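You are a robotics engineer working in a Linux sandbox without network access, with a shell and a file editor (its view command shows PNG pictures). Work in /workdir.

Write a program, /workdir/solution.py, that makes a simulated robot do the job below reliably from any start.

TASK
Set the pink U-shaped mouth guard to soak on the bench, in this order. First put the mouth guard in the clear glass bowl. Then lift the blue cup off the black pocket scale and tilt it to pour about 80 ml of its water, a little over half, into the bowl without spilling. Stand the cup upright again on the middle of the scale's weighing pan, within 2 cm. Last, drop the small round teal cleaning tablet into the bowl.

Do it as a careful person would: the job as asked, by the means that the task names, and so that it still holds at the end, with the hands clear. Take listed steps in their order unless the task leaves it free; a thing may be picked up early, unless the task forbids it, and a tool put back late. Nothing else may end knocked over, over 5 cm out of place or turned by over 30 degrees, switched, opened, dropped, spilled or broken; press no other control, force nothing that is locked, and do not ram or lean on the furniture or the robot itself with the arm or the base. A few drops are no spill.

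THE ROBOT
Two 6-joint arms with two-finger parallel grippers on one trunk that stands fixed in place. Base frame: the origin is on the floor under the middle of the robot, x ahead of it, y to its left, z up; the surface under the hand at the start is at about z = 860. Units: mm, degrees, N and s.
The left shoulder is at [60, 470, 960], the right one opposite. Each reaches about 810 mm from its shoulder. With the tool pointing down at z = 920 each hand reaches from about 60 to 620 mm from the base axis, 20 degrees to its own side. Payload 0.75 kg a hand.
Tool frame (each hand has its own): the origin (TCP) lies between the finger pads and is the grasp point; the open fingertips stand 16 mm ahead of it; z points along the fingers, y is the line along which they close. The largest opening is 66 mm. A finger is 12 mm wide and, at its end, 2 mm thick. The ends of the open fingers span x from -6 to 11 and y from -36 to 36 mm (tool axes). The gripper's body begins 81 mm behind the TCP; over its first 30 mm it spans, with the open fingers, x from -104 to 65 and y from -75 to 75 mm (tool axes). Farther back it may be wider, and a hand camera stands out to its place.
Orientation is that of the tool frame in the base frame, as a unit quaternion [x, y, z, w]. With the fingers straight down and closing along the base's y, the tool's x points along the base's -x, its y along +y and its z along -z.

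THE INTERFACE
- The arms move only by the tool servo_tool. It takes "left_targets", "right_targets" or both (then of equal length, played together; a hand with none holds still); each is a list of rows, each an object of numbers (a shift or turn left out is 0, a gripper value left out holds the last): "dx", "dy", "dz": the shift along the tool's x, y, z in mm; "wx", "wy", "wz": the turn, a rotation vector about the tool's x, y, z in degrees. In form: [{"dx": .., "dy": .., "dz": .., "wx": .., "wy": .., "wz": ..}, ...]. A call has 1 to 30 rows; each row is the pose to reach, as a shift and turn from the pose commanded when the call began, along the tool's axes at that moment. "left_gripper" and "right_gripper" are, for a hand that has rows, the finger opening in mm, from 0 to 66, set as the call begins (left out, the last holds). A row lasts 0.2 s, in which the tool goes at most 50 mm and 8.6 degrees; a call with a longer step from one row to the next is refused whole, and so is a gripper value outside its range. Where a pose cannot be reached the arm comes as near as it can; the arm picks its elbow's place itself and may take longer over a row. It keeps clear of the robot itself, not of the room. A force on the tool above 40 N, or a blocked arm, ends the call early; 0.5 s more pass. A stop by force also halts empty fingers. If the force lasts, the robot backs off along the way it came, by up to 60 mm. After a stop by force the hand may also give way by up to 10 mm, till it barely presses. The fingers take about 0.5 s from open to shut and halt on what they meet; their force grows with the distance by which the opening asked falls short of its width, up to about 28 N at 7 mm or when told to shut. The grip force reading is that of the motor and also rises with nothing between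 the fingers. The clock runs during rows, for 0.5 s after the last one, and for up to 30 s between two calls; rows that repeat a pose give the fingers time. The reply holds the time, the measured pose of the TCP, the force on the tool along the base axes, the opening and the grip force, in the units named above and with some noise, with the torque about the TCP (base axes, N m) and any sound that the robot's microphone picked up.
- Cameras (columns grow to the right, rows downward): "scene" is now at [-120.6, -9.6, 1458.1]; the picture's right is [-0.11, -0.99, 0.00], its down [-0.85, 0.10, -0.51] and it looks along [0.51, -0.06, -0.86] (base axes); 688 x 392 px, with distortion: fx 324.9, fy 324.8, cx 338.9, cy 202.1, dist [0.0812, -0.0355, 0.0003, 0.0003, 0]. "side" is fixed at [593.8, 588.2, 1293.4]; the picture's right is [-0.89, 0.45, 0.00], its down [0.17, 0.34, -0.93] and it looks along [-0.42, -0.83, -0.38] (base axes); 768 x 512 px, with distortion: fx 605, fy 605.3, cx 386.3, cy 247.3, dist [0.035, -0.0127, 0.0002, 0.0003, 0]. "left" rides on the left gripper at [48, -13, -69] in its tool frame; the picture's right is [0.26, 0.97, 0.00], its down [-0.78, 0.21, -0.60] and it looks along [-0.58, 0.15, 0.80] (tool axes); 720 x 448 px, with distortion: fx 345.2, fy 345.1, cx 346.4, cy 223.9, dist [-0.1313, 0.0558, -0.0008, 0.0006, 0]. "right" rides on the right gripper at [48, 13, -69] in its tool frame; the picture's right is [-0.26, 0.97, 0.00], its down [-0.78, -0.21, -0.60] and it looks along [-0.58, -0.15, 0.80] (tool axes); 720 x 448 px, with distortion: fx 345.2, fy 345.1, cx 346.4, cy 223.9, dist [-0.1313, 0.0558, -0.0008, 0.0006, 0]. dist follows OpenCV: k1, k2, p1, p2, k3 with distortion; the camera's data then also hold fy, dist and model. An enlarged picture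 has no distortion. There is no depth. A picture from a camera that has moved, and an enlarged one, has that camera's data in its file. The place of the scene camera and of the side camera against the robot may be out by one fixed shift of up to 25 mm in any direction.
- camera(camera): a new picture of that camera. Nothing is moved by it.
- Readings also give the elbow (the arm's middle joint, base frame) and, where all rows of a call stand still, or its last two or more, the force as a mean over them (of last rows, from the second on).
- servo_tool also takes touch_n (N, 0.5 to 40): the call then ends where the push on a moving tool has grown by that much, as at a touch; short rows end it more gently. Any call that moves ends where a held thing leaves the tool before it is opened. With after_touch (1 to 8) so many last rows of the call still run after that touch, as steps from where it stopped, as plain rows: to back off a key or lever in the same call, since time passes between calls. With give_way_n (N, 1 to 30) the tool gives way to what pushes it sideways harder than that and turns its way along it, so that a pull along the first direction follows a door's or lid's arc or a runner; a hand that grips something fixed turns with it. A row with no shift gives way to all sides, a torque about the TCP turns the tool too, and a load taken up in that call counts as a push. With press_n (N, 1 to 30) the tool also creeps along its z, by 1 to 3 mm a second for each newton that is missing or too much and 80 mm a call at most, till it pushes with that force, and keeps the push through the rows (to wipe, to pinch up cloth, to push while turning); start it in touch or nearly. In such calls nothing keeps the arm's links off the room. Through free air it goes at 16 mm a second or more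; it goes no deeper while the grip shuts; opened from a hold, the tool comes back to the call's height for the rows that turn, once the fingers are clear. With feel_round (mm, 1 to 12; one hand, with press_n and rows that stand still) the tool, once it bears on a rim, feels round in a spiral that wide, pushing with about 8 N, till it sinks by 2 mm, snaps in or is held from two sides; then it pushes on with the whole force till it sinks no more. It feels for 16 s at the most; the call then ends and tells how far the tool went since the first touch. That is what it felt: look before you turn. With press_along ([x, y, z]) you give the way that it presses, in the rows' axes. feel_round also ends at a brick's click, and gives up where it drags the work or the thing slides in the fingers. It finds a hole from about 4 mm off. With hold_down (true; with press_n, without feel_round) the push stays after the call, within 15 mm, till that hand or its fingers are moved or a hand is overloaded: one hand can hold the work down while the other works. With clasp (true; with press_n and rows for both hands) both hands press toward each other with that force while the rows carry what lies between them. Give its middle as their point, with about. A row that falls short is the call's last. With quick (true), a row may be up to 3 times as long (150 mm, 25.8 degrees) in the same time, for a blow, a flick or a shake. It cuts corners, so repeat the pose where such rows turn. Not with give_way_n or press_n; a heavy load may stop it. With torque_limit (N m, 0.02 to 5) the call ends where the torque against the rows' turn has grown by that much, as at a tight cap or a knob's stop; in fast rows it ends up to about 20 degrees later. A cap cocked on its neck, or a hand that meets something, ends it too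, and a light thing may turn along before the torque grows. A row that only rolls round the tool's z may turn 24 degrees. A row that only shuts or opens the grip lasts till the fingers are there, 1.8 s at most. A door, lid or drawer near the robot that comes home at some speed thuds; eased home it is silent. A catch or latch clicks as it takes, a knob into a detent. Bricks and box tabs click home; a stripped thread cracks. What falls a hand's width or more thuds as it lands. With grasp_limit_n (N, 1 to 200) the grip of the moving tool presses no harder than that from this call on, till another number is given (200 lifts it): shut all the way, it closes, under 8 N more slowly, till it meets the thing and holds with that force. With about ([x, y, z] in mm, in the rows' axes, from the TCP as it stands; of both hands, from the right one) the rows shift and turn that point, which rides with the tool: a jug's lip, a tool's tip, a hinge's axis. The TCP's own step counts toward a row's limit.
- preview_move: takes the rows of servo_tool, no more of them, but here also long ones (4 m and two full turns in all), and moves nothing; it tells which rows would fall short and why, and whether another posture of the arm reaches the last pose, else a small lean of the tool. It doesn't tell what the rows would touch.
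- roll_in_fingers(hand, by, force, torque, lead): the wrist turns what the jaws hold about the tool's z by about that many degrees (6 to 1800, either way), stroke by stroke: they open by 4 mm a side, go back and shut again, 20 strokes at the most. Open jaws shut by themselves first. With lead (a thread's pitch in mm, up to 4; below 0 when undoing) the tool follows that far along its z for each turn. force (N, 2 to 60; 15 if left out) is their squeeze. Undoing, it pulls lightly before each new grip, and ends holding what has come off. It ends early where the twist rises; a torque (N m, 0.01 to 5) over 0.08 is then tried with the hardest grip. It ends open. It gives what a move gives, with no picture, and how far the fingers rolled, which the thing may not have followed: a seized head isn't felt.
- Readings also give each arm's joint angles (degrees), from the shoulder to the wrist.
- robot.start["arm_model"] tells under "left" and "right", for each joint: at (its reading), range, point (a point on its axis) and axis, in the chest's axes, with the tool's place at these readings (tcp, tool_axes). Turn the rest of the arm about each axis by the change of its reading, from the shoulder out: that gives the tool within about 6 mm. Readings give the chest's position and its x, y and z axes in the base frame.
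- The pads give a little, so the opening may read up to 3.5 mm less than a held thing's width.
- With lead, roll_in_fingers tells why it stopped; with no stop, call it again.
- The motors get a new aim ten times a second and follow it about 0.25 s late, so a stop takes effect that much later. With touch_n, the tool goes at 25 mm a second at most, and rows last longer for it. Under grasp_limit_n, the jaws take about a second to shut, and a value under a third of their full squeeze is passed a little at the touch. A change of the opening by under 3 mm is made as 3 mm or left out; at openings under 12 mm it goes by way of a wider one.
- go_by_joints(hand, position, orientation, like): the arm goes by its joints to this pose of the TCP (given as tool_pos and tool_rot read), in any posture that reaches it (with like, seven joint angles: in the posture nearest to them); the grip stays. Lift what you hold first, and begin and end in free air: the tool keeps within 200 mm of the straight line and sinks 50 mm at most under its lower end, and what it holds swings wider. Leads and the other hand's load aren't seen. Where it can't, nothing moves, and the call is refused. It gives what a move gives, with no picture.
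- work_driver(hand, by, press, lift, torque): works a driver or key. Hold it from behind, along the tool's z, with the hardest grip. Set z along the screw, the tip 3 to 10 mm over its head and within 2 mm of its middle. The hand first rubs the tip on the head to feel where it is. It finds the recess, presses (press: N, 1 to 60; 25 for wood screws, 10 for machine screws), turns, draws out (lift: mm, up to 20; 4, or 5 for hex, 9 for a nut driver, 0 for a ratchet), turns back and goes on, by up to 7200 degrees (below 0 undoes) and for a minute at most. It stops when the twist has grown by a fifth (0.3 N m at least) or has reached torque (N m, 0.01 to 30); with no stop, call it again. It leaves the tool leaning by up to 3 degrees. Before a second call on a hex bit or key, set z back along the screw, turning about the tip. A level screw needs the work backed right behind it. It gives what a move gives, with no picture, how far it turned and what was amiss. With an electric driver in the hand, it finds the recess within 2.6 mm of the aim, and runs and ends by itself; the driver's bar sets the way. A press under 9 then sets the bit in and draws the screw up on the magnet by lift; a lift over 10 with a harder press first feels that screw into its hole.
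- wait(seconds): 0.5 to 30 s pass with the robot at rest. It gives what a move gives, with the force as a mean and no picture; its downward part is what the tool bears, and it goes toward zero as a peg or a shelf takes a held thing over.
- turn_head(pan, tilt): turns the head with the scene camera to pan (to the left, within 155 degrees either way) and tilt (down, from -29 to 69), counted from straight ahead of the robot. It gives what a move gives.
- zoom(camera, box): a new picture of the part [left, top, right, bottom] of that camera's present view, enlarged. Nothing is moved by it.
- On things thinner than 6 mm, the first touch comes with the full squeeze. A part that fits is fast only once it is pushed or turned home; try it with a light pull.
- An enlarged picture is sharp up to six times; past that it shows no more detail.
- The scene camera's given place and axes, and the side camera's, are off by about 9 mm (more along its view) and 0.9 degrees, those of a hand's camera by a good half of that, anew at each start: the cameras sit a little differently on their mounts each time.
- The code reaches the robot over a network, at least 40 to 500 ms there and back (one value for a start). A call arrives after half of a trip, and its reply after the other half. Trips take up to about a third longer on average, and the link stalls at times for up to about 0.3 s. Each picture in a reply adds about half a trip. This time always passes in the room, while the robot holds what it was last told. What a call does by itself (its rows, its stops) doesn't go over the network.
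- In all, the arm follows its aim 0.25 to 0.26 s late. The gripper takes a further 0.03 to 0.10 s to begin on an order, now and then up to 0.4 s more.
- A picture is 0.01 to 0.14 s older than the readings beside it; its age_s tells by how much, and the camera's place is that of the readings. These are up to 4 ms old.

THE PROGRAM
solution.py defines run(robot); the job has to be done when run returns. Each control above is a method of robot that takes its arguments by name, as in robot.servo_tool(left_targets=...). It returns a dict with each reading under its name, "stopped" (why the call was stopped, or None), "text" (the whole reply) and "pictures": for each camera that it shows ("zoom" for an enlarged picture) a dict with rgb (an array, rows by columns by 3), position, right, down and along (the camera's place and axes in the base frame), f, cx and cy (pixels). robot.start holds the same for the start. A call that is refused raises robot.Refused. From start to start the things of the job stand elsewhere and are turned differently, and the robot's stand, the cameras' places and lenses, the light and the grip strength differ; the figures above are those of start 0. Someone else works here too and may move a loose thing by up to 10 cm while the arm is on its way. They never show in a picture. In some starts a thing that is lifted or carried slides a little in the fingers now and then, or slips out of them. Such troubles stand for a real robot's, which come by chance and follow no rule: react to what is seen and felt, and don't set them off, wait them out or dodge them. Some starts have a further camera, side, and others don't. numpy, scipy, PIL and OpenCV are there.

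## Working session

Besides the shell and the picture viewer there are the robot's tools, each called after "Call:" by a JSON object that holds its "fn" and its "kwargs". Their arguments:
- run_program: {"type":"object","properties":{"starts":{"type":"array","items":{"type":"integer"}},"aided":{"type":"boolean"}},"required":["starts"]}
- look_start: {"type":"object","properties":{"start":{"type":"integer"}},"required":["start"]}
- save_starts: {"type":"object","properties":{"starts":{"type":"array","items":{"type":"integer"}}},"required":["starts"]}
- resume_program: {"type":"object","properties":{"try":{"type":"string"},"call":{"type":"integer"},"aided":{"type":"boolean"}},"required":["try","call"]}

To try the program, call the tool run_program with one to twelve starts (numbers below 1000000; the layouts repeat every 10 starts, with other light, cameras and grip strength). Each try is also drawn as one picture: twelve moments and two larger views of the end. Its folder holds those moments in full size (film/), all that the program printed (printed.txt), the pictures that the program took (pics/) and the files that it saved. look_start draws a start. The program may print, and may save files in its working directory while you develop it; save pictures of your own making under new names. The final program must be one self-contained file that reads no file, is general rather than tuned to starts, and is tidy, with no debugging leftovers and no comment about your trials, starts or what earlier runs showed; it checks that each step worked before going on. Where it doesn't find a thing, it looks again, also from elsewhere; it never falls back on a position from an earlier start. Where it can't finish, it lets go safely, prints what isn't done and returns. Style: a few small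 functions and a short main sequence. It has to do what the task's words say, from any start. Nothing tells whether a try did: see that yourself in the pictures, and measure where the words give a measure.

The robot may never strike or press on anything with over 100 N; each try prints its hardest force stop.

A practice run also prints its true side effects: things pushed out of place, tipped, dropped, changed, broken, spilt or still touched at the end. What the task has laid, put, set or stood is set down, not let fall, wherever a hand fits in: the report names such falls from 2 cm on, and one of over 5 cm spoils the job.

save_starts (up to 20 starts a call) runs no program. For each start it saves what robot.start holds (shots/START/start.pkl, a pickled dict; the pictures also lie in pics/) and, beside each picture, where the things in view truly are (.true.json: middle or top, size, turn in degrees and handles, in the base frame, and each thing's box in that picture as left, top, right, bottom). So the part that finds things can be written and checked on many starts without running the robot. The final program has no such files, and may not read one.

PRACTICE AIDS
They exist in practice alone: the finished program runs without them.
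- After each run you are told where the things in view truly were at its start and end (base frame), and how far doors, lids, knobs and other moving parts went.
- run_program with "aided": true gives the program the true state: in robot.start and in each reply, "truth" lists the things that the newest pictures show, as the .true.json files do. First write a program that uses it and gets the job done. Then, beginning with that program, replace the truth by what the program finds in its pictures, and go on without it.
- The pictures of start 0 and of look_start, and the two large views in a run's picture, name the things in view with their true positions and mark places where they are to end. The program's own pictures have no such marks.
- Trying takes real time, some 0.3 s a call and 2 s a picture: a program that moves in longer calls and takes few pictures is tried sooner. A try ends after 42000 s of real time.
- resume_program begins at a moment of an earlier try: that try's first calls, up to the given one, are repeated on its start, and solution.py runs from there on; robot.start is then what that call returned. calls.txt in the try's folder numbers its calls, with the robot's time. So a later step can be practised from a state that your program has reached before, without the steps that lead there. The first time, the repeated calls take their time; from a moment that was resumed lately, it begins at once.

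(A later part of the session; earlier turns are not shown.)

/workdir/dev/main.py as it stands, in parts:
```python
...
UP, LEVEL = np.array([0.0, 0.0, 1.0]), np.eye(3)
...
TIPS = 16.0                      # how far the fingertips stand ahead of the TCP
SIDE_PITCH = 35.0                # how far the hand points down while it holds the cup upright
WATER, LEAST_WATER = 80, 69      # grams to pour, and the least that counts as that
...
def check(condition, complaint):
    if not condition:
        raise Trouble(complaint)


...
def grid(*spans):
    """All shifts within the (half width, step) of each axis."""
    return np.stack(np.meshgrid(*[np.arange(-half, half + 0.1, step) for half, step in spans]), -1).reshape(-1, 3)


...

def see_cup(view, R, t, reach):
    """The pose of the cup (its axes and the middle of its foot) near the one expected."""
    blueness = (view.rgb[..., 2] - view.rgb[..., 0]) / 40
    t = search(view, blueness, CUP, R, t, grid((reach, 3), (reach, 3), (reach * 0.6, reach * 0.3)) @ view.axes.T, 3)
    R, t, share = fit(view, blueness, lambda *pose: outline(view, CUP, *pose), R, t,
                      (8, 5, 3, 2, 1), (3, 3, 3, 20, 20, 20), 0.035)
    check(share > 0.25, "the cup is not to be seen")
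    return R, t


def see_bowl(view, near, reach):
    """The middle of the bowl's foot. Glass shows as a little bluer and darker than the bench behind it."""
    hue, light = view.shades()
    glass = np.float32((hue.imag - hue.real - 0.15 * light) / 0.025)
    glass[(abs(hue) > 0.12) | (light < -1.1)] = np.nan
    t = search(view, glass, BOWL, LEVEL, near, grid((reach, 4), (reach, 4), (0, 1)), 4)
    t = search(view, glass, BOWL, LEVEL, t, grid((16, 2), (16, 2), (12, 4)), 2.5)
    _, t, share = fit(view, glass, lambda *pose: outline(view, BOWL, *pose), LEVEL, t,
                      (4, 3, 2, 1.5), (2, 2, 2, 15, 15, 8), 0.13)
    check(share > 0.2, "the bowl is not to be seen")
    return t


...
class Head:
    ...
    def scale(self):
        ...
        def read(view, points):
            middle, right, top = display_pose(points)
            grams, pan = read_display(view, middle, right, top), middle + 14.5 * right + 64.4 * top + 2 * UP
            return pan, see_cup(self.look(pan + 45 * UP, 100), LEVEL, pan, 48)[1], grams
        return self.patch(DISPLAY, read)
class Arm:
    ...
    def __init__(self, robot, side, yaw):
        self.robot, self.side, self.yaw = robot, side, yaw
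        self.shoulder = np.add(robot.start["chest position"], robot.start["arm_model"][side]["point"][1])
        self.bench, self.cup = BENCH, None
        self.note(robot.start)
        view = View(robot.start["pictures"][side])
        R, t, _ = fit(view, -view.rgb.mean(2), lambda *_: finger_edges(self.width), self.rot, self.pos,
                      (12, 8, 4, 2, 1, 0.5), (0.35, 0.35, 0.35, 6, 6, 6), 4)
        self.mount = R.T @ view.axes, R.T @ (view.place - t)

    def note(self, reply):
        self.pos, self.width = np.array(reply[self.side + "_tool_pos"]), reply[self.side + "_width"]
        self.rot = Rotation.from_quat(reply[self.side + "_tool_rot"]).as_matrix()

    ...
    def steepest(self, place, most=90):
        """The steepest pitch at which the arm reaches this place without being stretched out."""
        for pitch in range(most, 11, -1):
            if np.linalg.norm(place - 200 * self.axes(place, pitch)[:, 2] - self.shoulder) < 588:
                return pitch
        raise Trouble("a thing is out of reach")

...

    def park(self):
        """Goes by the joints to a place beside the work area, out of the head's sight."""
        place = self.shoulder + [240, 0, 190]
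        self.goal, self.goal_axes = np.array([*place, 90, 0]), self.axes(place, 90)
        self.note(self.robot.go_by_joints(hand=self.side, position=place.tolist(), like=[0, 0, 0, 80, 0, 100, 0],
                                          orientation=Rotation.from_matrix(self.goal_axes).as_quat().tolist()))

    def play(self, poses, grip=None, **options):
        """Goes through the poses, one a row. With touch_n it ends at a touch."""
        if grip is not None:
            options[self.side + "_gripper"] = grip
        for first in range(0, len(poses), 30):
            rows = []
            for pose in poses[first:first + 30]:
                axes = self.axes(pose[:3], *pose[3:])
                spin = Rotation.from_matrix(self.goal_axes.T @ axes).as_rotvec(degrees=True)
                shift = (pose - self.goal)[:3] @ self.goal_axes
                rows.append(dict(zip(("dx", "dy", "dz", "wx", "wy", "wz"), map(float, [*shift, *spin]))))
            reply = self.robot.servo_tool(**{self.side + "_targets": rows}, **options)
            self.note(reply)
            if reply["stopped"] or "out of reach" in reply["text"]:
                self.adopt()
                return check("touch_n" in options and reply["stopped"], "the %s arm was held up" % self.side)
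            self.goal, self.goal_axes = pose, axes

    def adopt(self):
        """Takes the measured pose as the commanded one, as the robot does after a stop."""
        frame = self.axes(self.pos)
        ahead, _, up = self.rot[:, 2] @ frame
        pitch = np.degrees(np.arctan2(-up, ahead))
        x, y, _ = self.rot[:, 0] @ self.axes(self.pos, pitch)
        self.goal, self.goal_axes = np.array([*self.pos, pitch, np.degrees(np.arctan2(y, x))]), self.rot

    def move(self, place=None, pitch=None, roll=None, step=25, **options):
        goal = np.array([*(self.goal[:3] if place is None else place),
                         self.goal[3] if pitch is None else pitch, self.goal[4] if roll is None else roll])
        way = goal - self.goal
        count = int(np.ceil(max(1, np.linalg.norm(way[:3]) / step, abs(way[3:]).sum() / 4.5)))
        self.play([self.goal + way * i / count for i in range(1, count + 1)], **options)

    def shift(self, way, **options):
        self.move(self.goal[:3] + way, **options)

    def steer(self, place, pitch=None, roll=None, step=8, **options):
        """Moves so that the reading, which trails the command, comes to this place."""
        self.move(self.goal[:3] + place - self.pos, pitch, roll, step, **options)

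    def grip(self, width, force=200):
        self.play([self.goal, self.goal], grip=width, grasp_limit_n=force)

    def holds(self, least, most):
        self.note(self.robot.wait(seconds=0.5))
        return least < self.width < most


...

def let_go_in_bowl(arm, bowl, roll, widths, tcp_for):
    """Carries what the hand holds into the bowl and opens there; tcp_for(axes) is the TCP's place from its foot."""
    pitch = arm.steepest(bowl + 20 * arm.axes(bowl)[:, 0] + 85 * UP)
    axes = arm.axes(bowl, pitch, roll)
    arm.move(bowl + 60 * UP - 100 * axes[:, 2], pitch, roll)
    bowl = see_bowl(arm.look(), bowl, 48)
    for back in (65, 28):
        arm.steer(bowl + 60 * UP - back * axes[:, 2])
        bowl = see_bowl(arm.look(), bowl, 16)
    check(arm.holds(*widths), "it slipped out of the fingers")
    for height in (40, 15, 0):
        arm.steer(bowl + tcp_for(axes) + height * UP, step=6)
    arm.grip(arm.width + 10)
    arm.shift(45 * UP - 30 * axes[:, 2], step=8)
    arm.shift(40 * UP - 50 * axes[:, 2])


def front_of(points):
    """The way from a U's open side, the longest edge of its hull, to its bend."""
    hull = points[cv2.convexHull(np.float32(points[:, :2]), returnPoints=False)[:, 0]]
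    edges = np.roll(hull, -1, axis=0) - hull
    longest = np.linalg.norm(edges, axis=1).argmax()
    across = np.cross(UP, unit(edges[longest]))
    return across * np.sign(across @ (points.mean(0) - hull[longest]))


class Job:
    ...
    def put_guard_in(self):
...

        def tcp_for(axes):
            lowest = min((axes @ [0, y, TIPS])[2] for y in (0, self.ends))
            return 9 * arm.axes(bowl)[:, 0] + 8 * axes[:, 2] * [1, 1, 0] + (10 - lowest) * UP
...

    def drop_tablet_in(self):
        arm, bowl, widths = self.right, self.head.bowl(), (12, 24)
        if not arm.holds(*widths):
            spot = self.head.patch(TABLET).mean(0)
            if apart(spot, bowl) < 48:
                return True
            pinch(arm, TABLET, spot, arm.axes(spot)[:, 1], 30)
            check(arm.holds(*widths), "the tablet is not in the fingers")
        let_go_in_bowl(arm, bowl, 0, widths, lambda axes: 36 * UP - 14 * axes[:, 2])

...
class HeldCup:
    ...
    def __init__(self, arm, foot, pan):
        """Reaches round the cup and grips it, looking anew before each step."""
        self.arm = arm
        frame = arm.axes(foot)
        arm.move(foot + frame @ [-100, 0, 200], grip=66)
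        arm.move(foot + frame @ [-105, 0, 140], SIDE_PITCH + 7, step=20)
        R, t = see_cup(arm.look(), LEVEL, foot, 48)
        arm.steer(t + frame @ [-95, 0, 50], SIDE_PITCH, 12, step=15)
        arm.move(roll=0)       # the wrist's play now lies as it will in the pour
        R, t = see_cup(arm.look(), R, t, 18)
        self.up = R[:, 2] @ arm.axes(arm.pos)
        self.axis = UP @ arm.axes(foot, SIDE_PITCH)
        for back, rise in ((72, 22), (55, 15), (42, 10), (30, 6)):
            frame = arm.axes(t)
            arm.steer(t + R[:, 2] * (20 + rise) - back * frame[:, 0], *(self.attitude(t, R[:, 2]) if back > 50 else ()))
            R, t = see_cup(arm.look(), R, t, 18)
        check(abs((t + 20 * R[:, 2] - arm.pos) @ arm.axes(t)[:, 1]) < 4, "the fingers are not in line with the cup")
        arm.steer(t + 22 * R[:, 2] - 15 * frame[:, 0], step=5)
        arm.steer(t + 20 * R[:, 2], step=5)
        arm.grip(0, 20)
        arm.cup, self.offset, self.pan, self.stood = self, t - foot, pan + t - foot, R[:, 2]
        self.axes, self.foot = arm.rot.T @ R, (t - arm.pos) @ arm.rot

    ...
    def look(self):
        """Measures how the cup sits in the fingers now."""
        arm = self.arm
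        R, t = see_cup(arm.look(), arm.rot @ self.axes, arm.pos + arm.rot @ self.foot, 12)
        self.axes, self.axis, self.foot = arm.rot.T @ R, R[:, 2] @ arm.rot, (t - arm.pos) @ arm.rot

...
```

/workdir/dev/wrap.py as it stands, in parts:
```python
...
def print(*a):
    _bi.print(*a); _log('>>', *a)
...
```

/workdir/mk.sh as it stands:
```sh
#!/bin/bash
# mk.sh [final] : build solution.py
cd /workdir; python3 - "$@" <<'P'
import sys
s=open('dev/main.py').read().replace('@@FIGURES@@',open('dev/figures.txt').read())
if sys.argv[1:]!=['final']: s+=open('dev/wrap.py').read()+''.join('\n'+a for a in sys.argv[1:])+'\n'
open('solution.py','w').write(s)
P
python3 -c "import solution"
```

View /tmp/m.png

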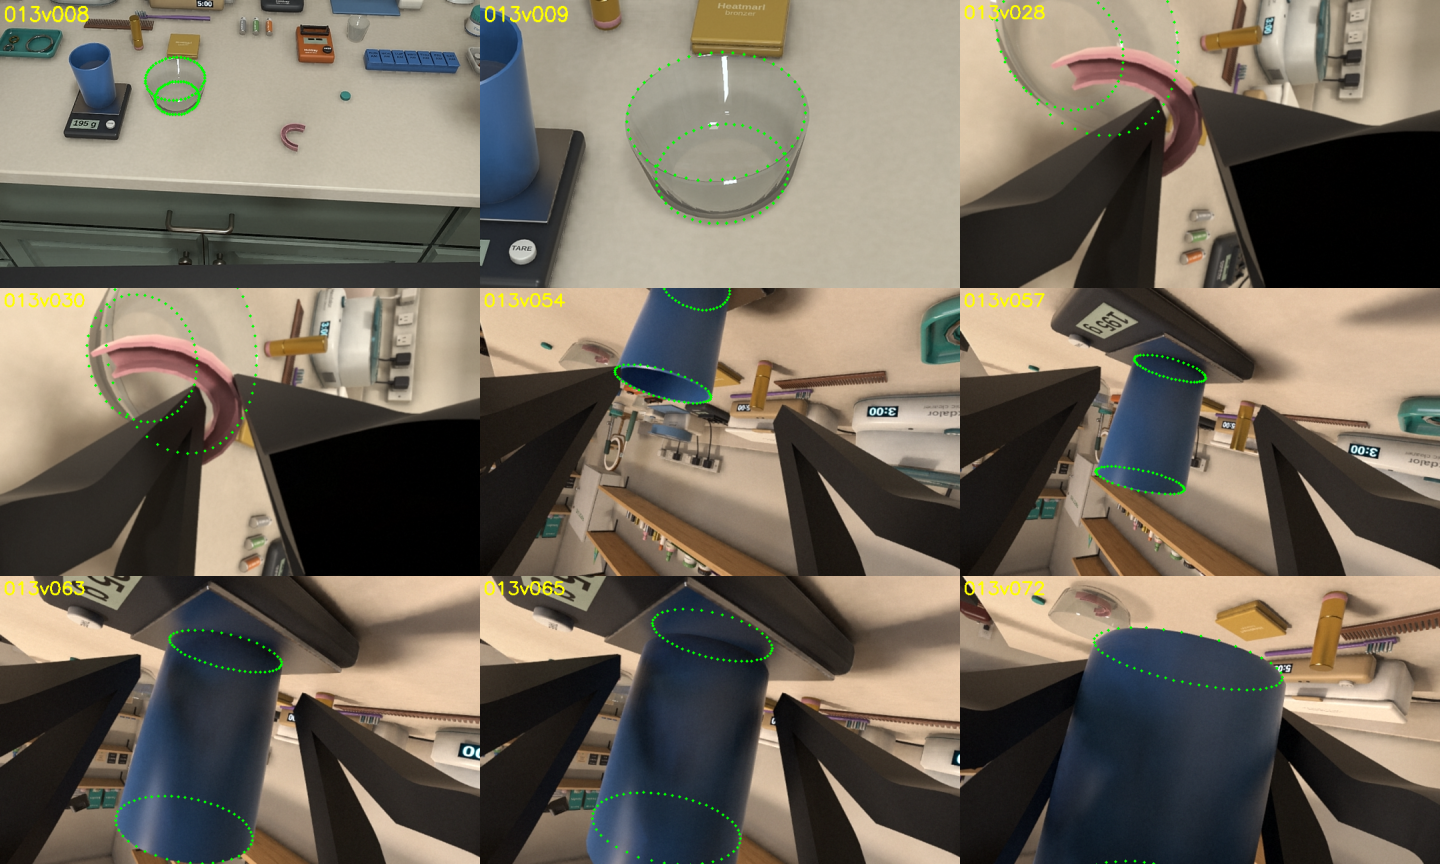

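```bash
cd /workdir && python3 - <<'E'
s=open('dev/main.py').read()
def rep(a,b,n=1):
    global s
    assert s.count(a)>=1,a
    s=s.replace(a,b)
rep("SIDE_PITCH = 35.0                #","SIDE_PITCH = 35                  #")
rep('''def see_cup(view, R, t, reach):
    """The pose of the cup (its axes and the middle of its foot) near the one expected."""''','''def see_cup(view, R, t, reach, rise):
    """The cup's axes and the middle of its foot, within reach sideways and within rise up or down."""''')
rep('''grid((reach, 3), (reach, 3), (reach * 0.6, reach * 0.3)) @ view.axes.T, 3)''','''grid((reach, 3), (reach, 3), (rise, 4)), 3)''')
rep("(3, 3, 3, 20, 20, 20), 0.035)","(3, 3, 3, 20, 20, 0.3 + rise), 0.035)")
rep("def see_bowl(view, near, reach):","def see_bowl(view, near, reach, rise=0):")
rep("grid((16, 2), (16, 2), (12, 4)), 2.5)","grid((16, 2), (16, 2), (rise, 4)), 2.5)")
rep("(4, 3, 2, 1.5), (2, 2, 2, 15, 15, 8), 0.13)","(4, 3, 2, 1.5), [0.2 + rise / 8] * 3 + [15, 15, 0.3 + rise], 0.13)")
rep("LEVEL, pan, 48)[1], grams","LEVEL, pan, 48, 36)[1], grams")
rep("R, t = see_cup(arm.look(), LEVEL, foot, 48)","R, t = see_cup(arm.look(), LEVEL, foot, 48, 24)")
rep("R, t = see_cup(arm.look(), R, t, 18)\n        self.up","R, t = see_cup(arm.look(), R, t, 18, 12)\n        self.up")
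rep("R, t = see_cup(arm.look(), R, t, 18)\n","R, t = see_cup(arm.look(), R, t, 15, 4 * (back > 50))\n")
rep("arm.pos + arm.rot @ self.foot, 12)","arm.pos + arm.rot @ self.foot, 9, 8)")
rep("[-105, 0, 140], SIDE_PITCH + 7","[-110, 0, 135], SIDE_PITCH + 13")
a=s.index('def let_go_in_bowl('); b=s.index('def front_of(')
s=s[:a]+'''def let_go_in_bowl(arm, bowl, widths, roll, reach, aim):
    """Carries what the hand holds into the bowl and opens there.

    It reaches so far from the fingertips along the tool's y; aim is the TCP's way from the bowl's middle
    and the height of its lowest part."""
    for look, back in enumerate((90, 55, 20, 0)):
        pitch = arm.steepest(bowl + (85 + back / 3) * UP)
        axes = arm.axes(bowl, pitch, roll)
        hang = -min((axes @ [0, y, TIPS])[2] for y in (0, reach))
        (arm.steer if look else arm.move)(bowl + (64 + hang) * UP - back * axes[:, 2], pitch, roll, 20)
        if back:
            bowl = see_bowl(arm.look(), bowl, 16 if look else 48, 12)
    check(arm.holds(*widths), "it slipped out of the fingers")
    for height in (35, 12, 0):
        arm.steer(bowl + aim + (hang + max(45 - pitch, 0) + height) * UP, step=6)
    arm.grip(arm.width + 10)
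    arm.shift(45 * UP - 30 * axes[:, 2], step=8)
    arm.shift(40 * UP - 50 * axes[:, 2])


'''+s[b:]
a=s.index('\n        def tcp_for(axes):'); b=s.index('    def drop_tablet_in')
s=s[:a]+'''        let_go_in_bowl(arm, bowl, widths, -90 * np.sign(self.ends), self.ends, arm.axes(bowl) @ [9, 0, 10])

'''+s[b:]
rep("let_go_in_bowl(arm, bowl, 0, widths, lambda axes: 36 * UP - 14 * axes[:, 2])","let_go_in_bowl(arm, bowl, widths, 0, 0, 32 * UP)")
open('dev/main.py','w').write(s)
E
./mk.sh; grep -n "Refused\|no way" -r runs/013_start1/calls.txt | head; tail -3 runs/013_start1/calls.txt | cut -c1-300; grep -n "def " dev/ik.py
```

```text
43 55.6 s camera
44 57.6 s servo_tool
45 59.2 s servo_tool
5:def axes(p,pitch,roll,yaw): 
7:def ik(p,R):
```

```bash
cd /workdir && python3 - <<'E'
s=open('dev/main.py').read()
def rep(a,b,n=1):
    global s
    assert s.count(a)>=1,a
    s=s.replace(a,b)
a=s.index('    def park('); b=s.index('    def play(')
s=s[:a]+'''    def park(self):
        """Goes to a place beside the work area, out of the head's sight."""
        self.move(self.shoulder + [240, 0, 190], 90, 0)

'''+s[b:]
rep("        self.note(robot.start)\n","        self.note(robot.start)\n        self.adopt()\n")
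open('dev/main.py','w').write(s)
E
./mk.sh
```

```text
(no output)
```

Call:
{"fn": "run_program", "kwargs": {"starts": [2,1], "aided": true}}

```text
start 2: the program ran to its end; ended at 191 s after 156 calls; force stops 0; side effects: none; picture: runs/014_start2/film.png
truly, at the start (base frame, mm): mouth guard middle [246.0, -172.0, 865.0], turned -150.0 degrees; glass blending bowl middle [393.0, -142.0, 885.0], turned 46.0 degrees; rinse cup middle [376.0, 159.0, 927.0], turned -90.0 degrees; pocket scale pan top [376.0, 159.0, 879.0], turned -90.0 degrees; cleaning tablet middle [316.0, -249.0, 864.0], turned -151.0 degrees; tare button middle [312.0, 125.0, 879.0], slid to -0.0 (shut 0.0, open 3.0); pocket scale middle [356.0, 159.0, 869.0], turned -90.0 degrees; battery test button middle [531.0, -289.0, 883.0], slid to -0.0 (shut 0.0, open 3.0); lipstick cap middle [546.0, 117.0, 910.0], turned -90.0 degrees; lipstick middle [546.0, 117.0, 893.0], turned -90.0 degrees; battery tester middle [564.0, -268.0, 877.0], turned -90.0 degrees; bronzer compact lid middle [546.0, 17.0, 872.0], turned to -0.0 degrees (shut 0.0, open 120.0); sunday morning lid middle [515.0, -383.0, 884.0], turned to -0.0 degrees (shut 0.0, open 110.0); bronzer compact middle [546.0, 17.0, 864.0], turned -90.0 degrees; monday morning lid middle [515.0, -409.0, 884.0], turned to -0.0 degrees (shut 0.0, open 110.0); aa battery middle [624.0, -170.0, 866.0], turned -90.0 degrees
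truly, at the end (base frame, mm): mouth guard middle [406.0, -134.0, 877.0], turned 147.0 degrees; glass blending bowl middle [394.0, -142.0, 885.0], turned 46.0 degrees; rinse cup middle [373.0, 157.0, 927.0], turned -92.0 degrees; pocket scale pan top [376.0, 159.0, 879.0], turned -90.0 degrees; cleaning tablet middle [398.0, -145.0, 869.0], turned -148.0 degrees; distilled water bottle cap middle [549.0, 477.0, 1021.0], turned -90.0 degrees; distilled water bottle middle [549.0, 477.0, 943.0], turned -90.0 degrees; wednesday morning lid middle [515.0, -462.0, 884.0], turned to -0.0 degrees (shut 0.0, open 110.0); thursday morning lid middle [515.0, -489.0, 884.0], turned to -0.0 degrees (shut 0.0, open 110.0); tuesday morning lid middle [515.0, -436.0, 884.0], turned to -0.0 degrees (shut 0.0, open 110.0); friday morning lid middle [514.0, -515.0, 884.0], turned to -0.0 degrees (shut 0.0, open 110.0); monday morning lid middle [515.0, -409.0, 884.0], turned to -0.0 degrees (shut 0.0, open 110.0); saturday morning lid middle [514.0, -541.0, 884.0], turned to -0.0 degrees (shut 0.0, open 110.0); sunday morning lid middle [515.0, -383.0, 884.0], turned to -0.0 degrees (shut 0.0, open 110.0); morning pill organizer middle [517.0, -462.0, 871.0], turned -90.0 degrees; silver ring middle [520.0, 398.0, 867.0], turned -90.0 degrees
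truly, parts that move: tare button slides from 0 (shut) to 3 (open) mm: -0 at the start, -0 to -0 on the way, -0 at the end; battery test button slides from 0 (shut) to 3 (open) mm: -0 at the start, -0 to -0 on the way, -0 at the end; bronzer compact lid turns from 0 (shut) to 120 (open) degrees: -0 at the start, -0 to -0 on the way, -0 at the end; sunday morning lid turns from 0 (shut) to 110 (open) degrees: -0 at the start, -0 to -0 on the way, -0 at the end; monday morning lid turns from 0 (shut) to 110 (open) degrees: -0 at the start, -0 to -0 on the way, -0 at the end; wednesday morning lid turns from 0 (shut) to 110 (open) degrees: -0 at the start, -0 to -0 on the way, -0 at the end; thursday morning lid turns from 0 (shut) to 110 (open) degrees: -0 at the start, -0 to -0 on the way, -0 at the end; tuesday morning lid turns from 0 (shut) to 110 (open) degrees: -0 at the start, -0 to -0 on the way, -0 at the end
The scale shows 84 g less, with the cup 1 mm off the middle.
Done.

start 1: the program ran to its end; ended at 98 s after 93 calls; force stops 0; side effects: rinse cup is still touched; something was spilt; picture: runs/014_start1/film.png
truly, at the start (base frame, mm): mouth guard middle [395.0, -142.0, 865.0], turned 158.0 degrees; glass blending bowl middle [491.0, 72.0, 885.0], turned 76.0 degrees; rinse cup middle [478.0, 217.0, 927.0], turned -94.0 degrees; pocket scale pan top [478.0, 217.0, 879.0], turned -94.0 degrees; cleaning tablet middle [492.0, -259.0, 864.0], turned 76.0 degrees; tare button middle [412.0, 187.0, 879.0], slid to -0.0 (shut 0.0, open 3.0); pocket scale middle [458.0, 218.0, 869.0], turned -94.0 degrees; lipstick cap middle [645.0, 165.0, 910.0], turned -94.0 degrees; battery test button middle [605.0, -240.0, 883.0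], slid to -0.0 (shut 0.0, open 3.0); bronzer compact lid middle [638.0, 65.0, 872.0], turned to -0.0 degrees (shut 0.0, open 120.0); lipstick middle [645.0, 165.0, 893.0], turned -94.0 degrees
truly, at the end (base frame, mm): mouth guard middle [495.0, 61.0, 870.0], turned 133.0 degrees; glass blending bowl middle [490.0, 59.0, 885.0], turned 71.0 degrees; rinse cup middle [470.0, 223.0, 993.0], turned -93.0 degrees; pocket scale pan top [478.0, 217.0, 879.0], turned -94.0 degrees; cleaning tablet middle [492.0, -259.0, 864.0], turned 76.0 degrees; pocket scale middle [458.0, 218.0, 869.0], turned -94.0 degrees; tare button middle [412.0, 187.0, 879.0], slid to -0.0 (shut 0.0, open 3.0); lipstick cap middle [645.0, 165.0, 910.0], turned -94.0 degrees; lipstick middle [645.0, 165.0, 893.0], turned -94.0 degrees; bronzer compact lid middle [638.0, 65.0, 872.0], turned to -0.0 degrees (shut 0.0, open 120.0); bronzer compact middle [638.0, 65.0, 864.0], turned -94.0 degrees; bangle middle [650.0, 383.0, 867.0], turned -94.0 degrees; comb middle [724.0, 220.0, 862.0], turned -4.0 degrees; jewelry dish middle [651.0, 405.0, 868.0], turned -94.0 degrees; silver ring middle [636.0, 447.0, 867.0], turned -94.0 degrees; toothbrush middle [745.0, 97.0, 868.0], turned -4.0 degrees
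truly, parts that move: tare button slides from 0 (shut) to 3 (open) mm: -0 at the start, -0 to -0 on the way, -0 at the end; battery test button slides from 0 (shut) to 3 (open) mm: -0 at the start, -0 to -0 on the way, -0 at the end; bronzer compact lid turns from 0 (shut) to 120 (open) degrees: -0 at the start, -0 to -0 on the way, -0 at the end; saturday morning lid turns from 0 (shut) to 110 (open) degrees: -0 at the start, -0 to -0 on the way, -0 at the end; friday morning lid turns from 0 (shut) to 110 (open) degrees: -0 at the start, -0 to -0 on the way, -0 at the end; thursday morning lid turns from 0 (shut) to 110 (open) degrees: -0 at the start, -0 to -0 on the way, -0 at the end; wednesday morning lid turns from 0 (shut) to 110 (open) degrees: -0 at the start, -0 to -0 on the way, -0 at the end; tuesday morning lid turns from 0 (shut) to 110 (open) degrees: -0 at the start, -0 to -0 on the way, -0 at the end
Trouble in pouring the water: the cup is not to be seen.
Trouble in pouring the water: the cup is not to be seen.
Trouble in pouring the water: the cup is not to be seen.
Trouble in pouring the water: the cup is not to be seen.
Trouble in pouring the water: the cup is not to be seen.
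Trouble in pouring the water: the cup is not to be seen.
Not done: pouring the water, dropping the tablet in the bowl.
```

```bash
cd /workdir && sed -n '/#27 /,/#82 /p' runs/014_start1/log.txt | cut -c1-130
```

```text
#27 r let_go_in_bowl pos [ 466.6   28.2 1029.8] att [43. 90.] lag [ 0.7  3.5 -6.3] w 12.9 F [-4. -7.  2.]
  #28 fit see_bowl [492.3  61.8 845.6] axis [-0.3  3.5 57.2] q 0.48
      true g [466.  36. 977.] tilt 38 #29
#29 r let_go_in_bowl pos [472.1  36.7 986.6] att [54. 90.] lag [ 0.5  3.5 -4.1] w 12.9 F [-16. -21.  -5.]
  #30 fit see_bowl [493.9  63.2 846.9] axis [-0.6  2.7 57.2] q 0.38
      true g [481.  54. 951.] tilt 38 #31
#31 r let_go_in_bowl pos [486.6  54.5 960.8] att [54. 90.] lag [ 0.4  3.  -3.1] w 12.9 F [-19. -24.  -5.]
  #32 fit see_bowl [493.5  64.3 848.3] axis [-0.8  2.8 57.2] q 0.35
      true g [488.  65. 937.] tilt 38 #33
#33 r let_go_in_bowl pos [494.7  65.8 946.9] att [54. 90.] lag [-0.7  1.6 -3. ] w 12.9 F [-20. -26.  -4.]
      true g [492.  70. 919.] tilt 38 #35
#35 r let_go_in_bowl pos [498.6  70.6 928.1] att [54. 90.] lag [-0.2  2.2 -3. ] w 12.9 F [-20. -24.  -2.]
      true g [495.  73. 903.] tilt 39 #36
#36 r let_go_in_bowl pos [500.8  73.  912. ] att [54. 90.] lag [ -1.8   0.5 -10. ] w 12.9 F [4. 5. 6.]
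      true g [495.  71. 884.] tilt 39 #37
#37 r let_go_in_bowl pos [500.   72.  893.1] att [54. 90.] lag [ -2.6  -0.2 -10. ] w 12.9 F [4. 5. 7.]
      true g [496.  74. 872.] tilt 4 #38
      true b [491.  70. 888.] tilt 4 #38
#38 r let_go_in_bowl pos [499.7  72.3 892.2] att [54. 90.] lag [-2.3 -0.5 -9.1] w 22.8 F [-2. -4.  4.]
      true g [495.  61. 870.] tilt 0 #39
      true b [490.  59. 885.] tilt 0 #39
#39 r let_go_in_bowl pos [486.5  57.5 928. ] att [54. 90.] lag [-0.2  0.7 24.3] w 23.1 F [12. 14. -4.]
#40 r let_go_in_bowl pos [ 468.6   36.  1008.7] att [54. 90.] lag [-0.8 -0.7 24.1] w 23.1 F [ 3.  3. -7.]
#41 r clear pos [ 451.3   15.  1043.4] att [54. 90.] lag [-1.5 -2.3 16.6] w 23.1 F [19. 23.  6.]
#42 r park pos [ 300.9 -471.4 1144. ] att [90.  0.] lag [-0.9  1.3  6. ] w 23.1 F [ 1.  1. -9.]
  #43 fit see_bowl [508.7  70.  860. ] axis [ 0.  -0.  57.3] q 0.58
  #44 fit see_bowl [508.   69.6 860.1] axis [-0.  -0.  57.3] q 0.51
  #46 patch mouth  [527.   72.5] [43.8 56.6]
  #47 patch mouth  [525.6  72.2] [46.5 59.7]
  #48 patch scale' [432.2 248.4] [24.2 53.8]
  #49 patch scale' [431.6 247.4] [21.5 51.6]
  grams 195
  #50 fit see_cup [498.4 230.7 878.9] axis [-0.8 -0.5 57.3] q 0.96
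  #51 fit see_bowl [508.9  70.  860. ] axis [ 0.  -0.  57.3] q 0.57
  #52 fit see_bowl [508.   69.7 860.1] axis [-0.  -0.  57.3] q 0.54
#53 l __init__ pos [ 428.9  309.5 1073.8] att [90.  0.] lag [ 3.4 -3.8  5.1] w 66.1 F [-15.   6.  -8.]
#54 l __init__ pos [ 425.2  311.2 1003.1] att [48.  0.] lag [ 0.5  2.  10.8] w 66.1 F [13. -4.  1.]
  #55 fit see_cup [477.2 212.8 876.4] axis [ 1.3  0.5 57.3] q 0.85
#56 l __init__ pos [413.9 285.3 937.8] att [35. 12.] lag [ 1.   0.8 -0.6] w 66.1 F [ 2. -0.  6.]
#57 l __init__ pos [412.5 284.  937. ] att [35.  0.] lag [2.4 2.1 0.2] w 66.1 F [-1. -2.  4.]
  #58 fit see_cup [482.6 211.5 883.7] axis [ 0.3  1.5 57.3] q 0.88
#59 l __init__ pos [434.  271.5 920.4] att [34.  -1.4] lag [ 6.3 -0.5  5.5] w 66.1 F [-11.   4.   4.]
  #60 fit see_cup [482.6 212.8 883.2] axis [-0.   1.5 57.3] q 0.77
#61 l __init__ pos [447.8 255.4 919.7] att [33.9 -1.1] lag [6.8 0.7 4. ] w 66.1 F [-11.   7.   4.]
  #62 fit see_cup [482.1 213.4 882.9] axis [-0.   1.6 57.3] q 0.77
#63 l __init__ pos [456.6 247.9 912.2] att [33.9 -1.1] lag [ 6.  -0.2  4.7] w 66.1 F [-11.   5.   3.]
  #64 fit see_cup [482.3 213.5 882.7] axis [-0.   1.7 57.3] q 0.59
#65 l __init__ pos [463.2 237.  909.6] att [33.9 -1.1] lag [6.3 0.4 3.8] w 66.1 F [-12.   5.   2.]
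  #66 fit see_cup [482.1 214.4 882.8] axis [-0.   1.5 57.3] q 0.50
#67 l __init__ pos [472.9 226.8 904.6] att [33.9 -1.1] lag [6.1 0.3 4. ] w 66.1 F [-10.   6.   4.]
#68 l __init__ pos [482.7 214.6 902.9] att [33.9 -1.1] lag [5.5 0.5 3.9] w 66.1 F [-12.   7.   4.]
#69 l __init__ pos [483.2 214.  902.8] att [33.9 -1.1] lag [5.  1.1 4. ] w 59.1 F [-6.  3.  4.]
      true c [ 475.  225. 1002.] tilt 13 #71
#71 l lift pos [ 484.9  214.4 1015.7] att [33.9 -1.1] lag [ 3.3  0.7 26.1] w 60.9 F [ -1.  -2. -11.]
  #73 fit see_cup [473.5 226.7 988.9] axis [-1.7  0.4 57.3] q 0.16
>> Trouble in pouring the water: the cup is not to be seen.
      true c [ 476.  227. 1004.] tilt 12 #74
#74 l stand pos [ 485.8  215.6 1017.4] att [35.  0.] lag [ 2.4 -0.5 24.4] w 60.9 F [ -1.  -0. -12.]
#75 l stand pos [ 485.8  215.6 1017.6] att [35.  0.] lag [ 2.4 -0.5 24.2] w 60.9 F [ -0.  -1. -11.]
      true c [470. 224. 993.] tilt 13 #76
#76 l stand pos [ 479.3  212.3 1006.9] att [35.  0.] lag [-0.3  0.7 11. ] w 60.9 F [10. -3.  0.]
  #77 fit see_cup [468.7 225.8 980.1] axis [-2.8 -1.5 57.2] q 0.17
>> Trouble in pouring the water: the cup is not to be seen.
#78 l stand pos [ 479.2  212.1 1006.9] att [35.  0.] lag [-0.2  0.9 11. ] w 60.9 F [11. -2.  1.]
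#79 l stand pos [ 479.2  212.1 1006.9] att [35.  0.] lag [-0.2  0.9 11. ] w 60.9 F [10. -2.  1.]
#80 l stand pos [ 479.2  212.1 1006.9] att [35.  0.] lag [-0.2  0.9 11. ] w 60.9 F [10. -2.  0.]
  #81 fit see_cup [468.8 225.  980.1] axis [-2.8 -1.5 57.2] q 0.17
>> Trouble in pouring the water: the cup is not to be seen.
#82 l stand pos [ 479.2  212.1 1006.9] att [35.  0.] lag [-0.2  0.9 11. ] w 60.9 F [10. -2.  1.]
```

```bash
cd /workdir/runs; python3 ../dev/show.py 3 480 014_start1/v066_see_cup.pkl 014_start1/v073_see_cup.pkl 014_start1/v032_see_bowl.pkl; ls 014_start1/film 014_start1; sed -n '66,74p' 014_start1/calls.txt; python3 - <<'E'
import cv2,numpy as np,glob
m=cv2.imread('/tmp/m.png'); fs=sorted(glob.glob('/workdir/runs/014_start1/film/*'))
print(fs[-6:])
ims=[cv2.imread(f) for f in fs[-5:-2]]
ims=[cv2.resize(i[int(i.shape[0]*.25):int(i.shape[0]*.62),int(i.shape[1]*.22):int(i.shape[1]*.58)],(480,288),interpolation=cv2.INTER_CUBIC) for i in ims]
cv2.imwrite('/tmp/m.png',np.vstack([m,np.hstack(ims)]))
E
```

```text
014_start1:
calls.txt
film
film.png
log.txt
pics
printed.txt
solution.py
v005_find_patches.pkl
v006_find_patches.pkl
v006_read_display.pkl
v007_see_cup.pkl
v008_see_bowl.pkl
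v009_see_bowl.pkl
v011_find_patches.pkl
v012_find_patches.pkl
v014_find_patches.pkl
v016_find_patches.pkl
v018_find_patches.pkl
v020_find_patches.pkl
v022_find_patches.pkl
v028_see_bowl.pkl
v030_see_bowl.pkl
v032_see_bowl.pkl
v043_see_bowl.pkl
v044_see_bowl.pkl
v046_find_patches.pkl
v047_find_patches.pkl
v048_find_patches.pkl
v049_find_patches.pkl
v049_read_display.pkl
v050_see_cup.pkl
v051_see_bowl.pkl
v052_see_bowl.pkl
v055_see_cup.pkl
v058_see_cup.pkl
v060_see_cup.pkl
v062_see_cup.pkl
v064_see_cup.pkl
v066_see_cup.pkl
v073_see_cup.pkl
v077_see_cup.pkl
v081_see_cup.pkl
v085_see_cup.pkl
v089_see_cup.pkl
v093_see_cup.pkl

014_start1/film:
00_0s.png
01_9s.png
02_16s.png
03_28s.png
04_35s.png
05_46s.png
06_57s.png
07_69s.png
08_74s.png
09_85s.png
10_91s.png
11_98s.png
66 74.5 s camera
67 75.8 s servo_tool
68 77.2 s servo_tool
69 78.4 s servo_tool
70 79.5 s wait
71 83.0 s servo_tool
72 84.1 s wait
73 84.2 s camera
74 85.1 s servo_tool
['/workdir/runs/014_start1/film/06_57s.png', '/workdir/runs/014_start1/film/07_69s.png', '/workdir/runs/014_start1/film/08_74s.png', '/workdir/runs/014_start1/film/09_85s.png', '/workdir/runs/014_start1/film/10_91s.png', '/workdir/runs/014_start1/film/11_98s.png']
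```

View /tmp/m.png

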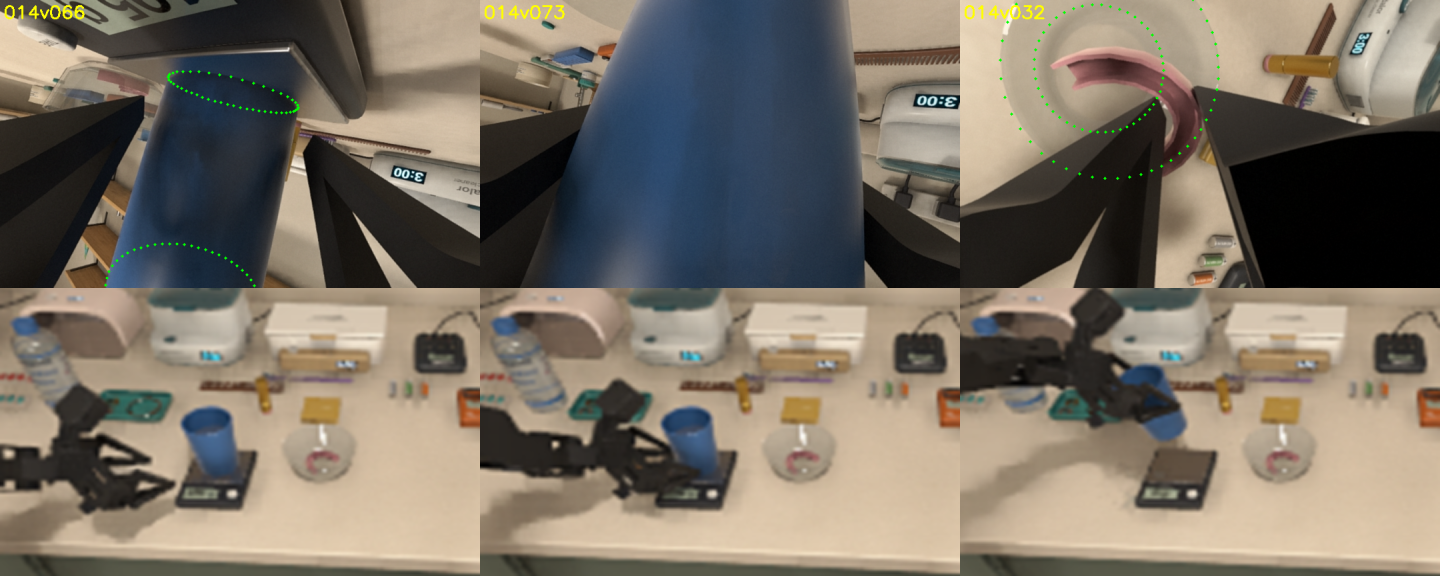

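```bash
cd /workdir && cp solution.py /tmp/sol_keep.py && cat > solution.py <<'E'
import numpy as np
from scipy.spatial.transform import Rotation
def run(robot):
    def rep(r,tag):
        c=[x for x in r.get('truth') or [] if x['name']=='rinse cup']
        print(tag,r['time'],r['left_tool_pos'],r['left_width'],r['left_grip_force'],[(x['centre'],x['tilt']) for x in c],r.get('stopped'))
    r=robot.servo_tool(left_targets=[{},{}],left_gripper=0,grasp_limit_n=200); rep(r,'grip')
    R=Rotation.from_quat(r['left_tool_rot']).as_matrix(); up=R[2]
    rep(robot.wait(seconds=0.5),'wait')
    r=robot.servo_tool(left_targets=[dict(zip(('dx','dy','dz'),map(float,up*135*i/14))) for i in range(1,15)]); rep(r,'lift'); print(r['text'][-300:])
    for k in range(3): rep(robot.wait(seconds=2),'wait')
E
```

```text
(no output)
```

Call:
{"fn": "resume_program", "kwargs": {"try": "014_start1", "call": 68, "aided": true}}

```text
start 1: the program ran to its end; ended at 91 s after 6 calls; force stops 0; side effects: rinse cup tipped; spilled 13 ml or g; rinse cup is still touched; something was spilt; picture: runs/015_start1/film.png
truly, at the start (base frame, mm): mouth guard middle [395.0, -142.0, 865.0], turned 158.0 degrees; glass blending bowl middle [491.0, 72.0, 885.0], turned 76.0 degrees; rinse cup middle [478.0, 217.0, 927.0], turned -94.0 degrees; pocket scale pan top [478.0, 217.0, 879.0], turned -94.0 degrees; cleaning tablet middle [492.0, -259.0, 864.0], turned 76.0 degrees; tare button middle [412.0, 187.0, 879.0], slid to -0.0 (shut 0.0, open 3.0); pocket scale middle [458.0, 218.0, 869.0], turned -94.0 degrees; lipstick cap middle [645.0, 165.0, 910.0], turned -94.0 degrees; battery test button middle [605.0, -240.0, 883.0], slid to -0.0 (shut 0.0, open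 3.0); bronzer compact lid middle [638.0, 65.0, 872.0], turned to -0.0 degrees (shut 0.0, open 120.0); lipstick middle [645.0, 165.0, 893.0], turned -94.0 degrees
truly, at the end (base frame, mm): mouth guard middle [495.0, 61.0, 870.0], turned 133.0 degrees; glass blending bowl middle [490.0, 59.0, 885.0], turned 71.0 degrees; rinse cup middle [462.0, 236.0, 1001.0], turned -103.0 degrees; pocket scale pan top [478.0, 217.0, 879.0], turned -94.0 degrees; cleaning tablet middle [492.0, -259.0, 864.0], turned 76.0 degrees; pocket scale middle [458.0, 218.0, 869.0], turned -94.0 degrees; tare button middle [412.0, 187.0, 879.0], slid to -0.0 (shut 0.0, open 3.0); lipstick cap middle [645.0, 165.0, 910.0], turned -94.0 degrees; lipstick middle [645.0, 165.0, 893.0], turned -94.0 degrees; bronzer compact lid middle [638.0, 65.0, 872.0], turned to -0.0 degrees (shut 0.0, open 120.0); bronzer compact middle [638.0, 65.0, 864.0], turned -94.0 degrees; bangle middle [650.0, 383.0, 867.0], turned -94.0 degrees; comb middle [724.0, 220.0, 862.0], turned -4.0 degrees; jewelry dish middle [651.0, 405.0, 868.0], turned -94.0 degrees; silver ring middle [636.0, 447.0, 867.0], turned -94.0 degrees; toothbrush middle [745.0, 97.0, 868.0], turned -4.0 degrees
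truly, parts that move: tare button slides from 0 (shut) to 3 (open) mm: -0 at the start, -0 to -0 on the way, -0 at the end; battery test button slides from 0 (shut) to 3 (open) mm: -0 at the start, -0 to -0 on the way, -0 at the end; bronzer compact lid turns from 0 (shut) to 120 (open) degrees: -0 at the start, -0 to -0 on the way, -0 at the end; saturday morning lid turns from 0 (shut) to 110 (open) degrees: -0 at the start, -0 to -0 on the way, -0 at the end; friday morning lid turns from 0 (shut) to 110 (open) degrees: -0 at the start, -0 to -0 on the way, -0 at the end; thursday morning lid turns from 0 (shut) to 110 (open) degrees: -0 at the start, -0 to -0 on the way, -0 at the end; wednesday morning lid turns from 0 (shut) to 110 (open) degrees: -0 at the start, -0 to -0 on the way, -0 at the end; tuesday morning lid turns from 0 (shut) to 110 (open) degrees: -0 at the start, -0 to -0 on the way, -0 at the end
grip 78.4 [482.9, 213.9, 902.7] 58.8 26.6 [([479.0, 217.0, 927.0], 0)] None
wait 79.5 [482.9, 213.9, 902.7] 58.8 26.0 [([479.0, 217.0, 927.0], 0)] None
lift 83.2 [482.3, 213.4, 1016.2] 54.6 26.3 [([462.0, 236.0, 1000.0], 50)] None
orce: 0.0
right_joint angles: [-1.3, -19.7, 0.0, 94.0, 1.0, 106.6, -1.0]
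right_elbow: [15.0, -469.1, 1262.2]
left joints allow a turn about the tool's z of: [100.0, -240.0]
chest position: [0.0, -0.1, 960.0]
chest axes: [[1.0, 0.0, 0.0], [0.0, 1.0, 0.0], [0.0, 0.0, 1.0]]
head pan, tilt: [-0.1, 48.1]
wait 85.8 [482.6, 213.5, 1016.5] 54.6 25.8 [([462.0, 236.0, 1001.0], 50)] None
wait 88.4 [482.6, 213.5, 1016.5] 54.6 25.9 [([462.0, 236.0, 1001.0], 50)] None
wait 91.0 [482.6, 213.5, 1016.5] 54.6 26.2 [([462.0, 236.0, 1001.0], 50)] None
```

```bash
cd /workdir && cat > solution.py <<'E'
import numpy as np
from scipy.spatial.transform import Rotation
def run(robot):
    def rep(r,tag):
        c=[x for x in r.get('truth') or [] if x['name']=='rinse cup']
        print(tag,r['time'],r['left_tool_pos'],r['left_width'],r['left_grip_force'],[(x['centre'],x['tilt']) for x in c],r.get('stopped'))
    r=robot.servo_tool(left_targets=[{},{}],left_gripper=0,grasp_limit_n=10); rep(r,'grip')
    R=Rotation.from_quat(r['left_tool_rot']).as_matrix(); up=R[2]
    rep(robot.wait(seconds=0.5),'wait')
    for k in range(9):
        r=robot.servo_tool(left_targets=[dict(zip(('dx','dy','dz'),map(float,up*15*i/2))) for i in range(1,3)]); rep(r,'lift')
    for k in range(2): rep(robot.wait(seconds=2),'wait')
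E
```

```text
(no output)
```

Call:
{"fn": "resume_program", "kwargs": {"try": "014_start1", "call": 68, "aided": true}}

```text
start 1: the program ran to its end; ended at 94 s after 13 calls; force stops 0; side effects: rinse cup is still touched; picture: runs/016_start1/film.png
truly, at the start (base frame, mm): mouth guard middle [395.0, -142.0, 865.0], turned 158.0 degrees; glass blending bowl middle [491.0, 72.0, 885.0], turned 76.0 degrees; rinse cup middle [478.0, 217.0, 927.0], turned -94.0 degrees; pocket scale pan top [478.0, 217.0, 879.0], turned -94.0 degrees; cleaning tablet middle [492.0, -259.0, 864.0], turned 76.0 degrees; tare button middle [412.0, 187.0, 879.0], slid to -0.0 (shut 0.0, open 3.0); pocket scale middle [458.0, 218.0, 869.0], turned -94.0 degrees; lipstick cap middle [645.0, 165.0, 910.0], turned -94.0 degrees; battery test button middle [605.0, -240.0, 883.0], slid to -0.0 (shut 0.0, open 3.0); bronzer compact lid middle [638.0, 65.0, 872.0], turned to -0.0 degrees (shut 0.0, open 120.0); lipstick middle [645.0, 165.0, 893.0], turned -94.0 degrees
truly, at the end (base frame, mm): mouth guard middle [495.0, 61.0, 870.0], turned 133.0 degrees; glass blending bowl middle [490.0, 59.0, 885.0], turned 71.0 degrees; rinse cup middle [481.0, 216.0, 1044.0], turned -94.0 degrees; pocket scale pan top [478.0, 217.0, 879.0], turned -94.0 degrees; cleaning tablet middle [492.0, -259.0, 864.0], turned 76.0 degrees; pocket scale middle [458.0, 218.0, 869.0], turned -94.0 degrees; tare button middle [412.0, 187.0, 879.0], slid to -0.0 (shut 0.0, open 3.0); lipstick cap middle [645.0, 165.0, 910.0], turned -94.0 degrees; lipstick middle [645.0, 165.0, 893.0], turned -94.0 degrees; bronzer compact lid middle [638.0, 65.0, 872.0], turned to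 -0.0 degrees (shut 0.0, open 120.0); bronzer compact middle [638.0, 65.0, 864.0], turned -94.0 degrees; bangle middle [650.0, 383.0, 867.0], turned -94.0 degrees; comb middle [724.0, 220.0, 862.0], turned -4.0 degrees; jewelry dish middle [651.0, 405.0, 868.0], turned -94.0 degrees; silver ring middle [636.0, 447.0, 867.0], turned -94.0 degrees; toothbrush middle [745.0, 97.0, 868.0], turned -4.0 degrees
truly, parts that move: tare button slides from 0 (shut) to 3 (open) mm: -0 at the start, -0 to -0 on the way, -0 at the end; battery test button slides from 0 (shut) to 3 (open) mm: -0 at the start, -0 to -0 on the way, -0 at the end; bronzer compact lid turns from 0 (shut) to 120 (open) degrees: -0 at the start, -0 to -0 on the way, -0 at the end; top middle bench drawer slides from 0 (shut) to 359 (open) mm: 0 at the start, 0 to 0 on the way, 0 at the end
grip 78.6 [483.0, 214.2, 902.4] 59.1 9.7 [([479.0, 217.0, 927.0], 0)] None
wait 79.7 [483.0, 214.2, 902.4] 59.1 9.5 [([479.0, 217.0, 927.0], 0)] None
lift 81.0 [480.4, 214.1, 902.3] 59.1 9.7 [([477.0, 218.0, 927.0], 0)] None
lift 82.0 [479.6, 213.9, 911.7] 59.1 9.3 [([477.0, 218.0, 937.0], 1)] None
lift 83.0 [479.7, 214.3, 925.8] 59.1 9.3 [([477.0, 218.0, 951.0], 1)] None
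lift 84.1 [480.8, 214.0, 940.8] 59.1 9.4 [([478.0, 218.0, 967.0], 1)] None
lift 85.1 [481.8, 214.3, 955.8] 59.1 9.2 [([479.0, 218.0, 982.0], 1)] None
lift 86.1 [482.0, 214.2, 970.5] 59.1 9.0 [([480.0, 218.0, 997.0], 1)] None
lift 87.1 [482.5, 213.3, 985.6] 59.1 9.5 [([480.0, 217.0, 1013.0], 1)] None
lift 88.2 [482.9, 213.3, 1000.4] 59.1 9.4 [([481.0, 217.0, 1028.0], 1)] None
lift 89.2 [483.0, 213.1, 1015.7] 59.1 9.9 [([481.0, 216.0, 1044.0], 1)] None
wait 91.8 [483.0, 213.0, 1015.9] 59.1 9.7 [([481.0, 216.0, 1044.0], 1)] None
wait 94.4 [483.0, 213.0, 1015.9] 59.1 9.6 [([481.0, 216.0, 1044.0], 1)] None
```

```bash
cd /workdir && python3 - <<'E'
s=open('solution.py').read()
a=s.index('    for k in range(9)')
s=s[:a]+'''    r=robot.servo_tool(left_targets=[dict(zip(('dx','dy','dz'),map(float,up*135*i/14))) for i in range(1,15)]); rep(r,'lift')
    for k in range(2): rep(robot.wait(seconds=2),'wait')
    for sg in (1,-1,1,-1):
        r=robot.servo_tool(left_targets=[dict(dy=sg*150*i/14) for i in range(1,15)]); rep(r,'side')
'''
open('solution.py','w').write(s)
E
```

```text
(no output)
```

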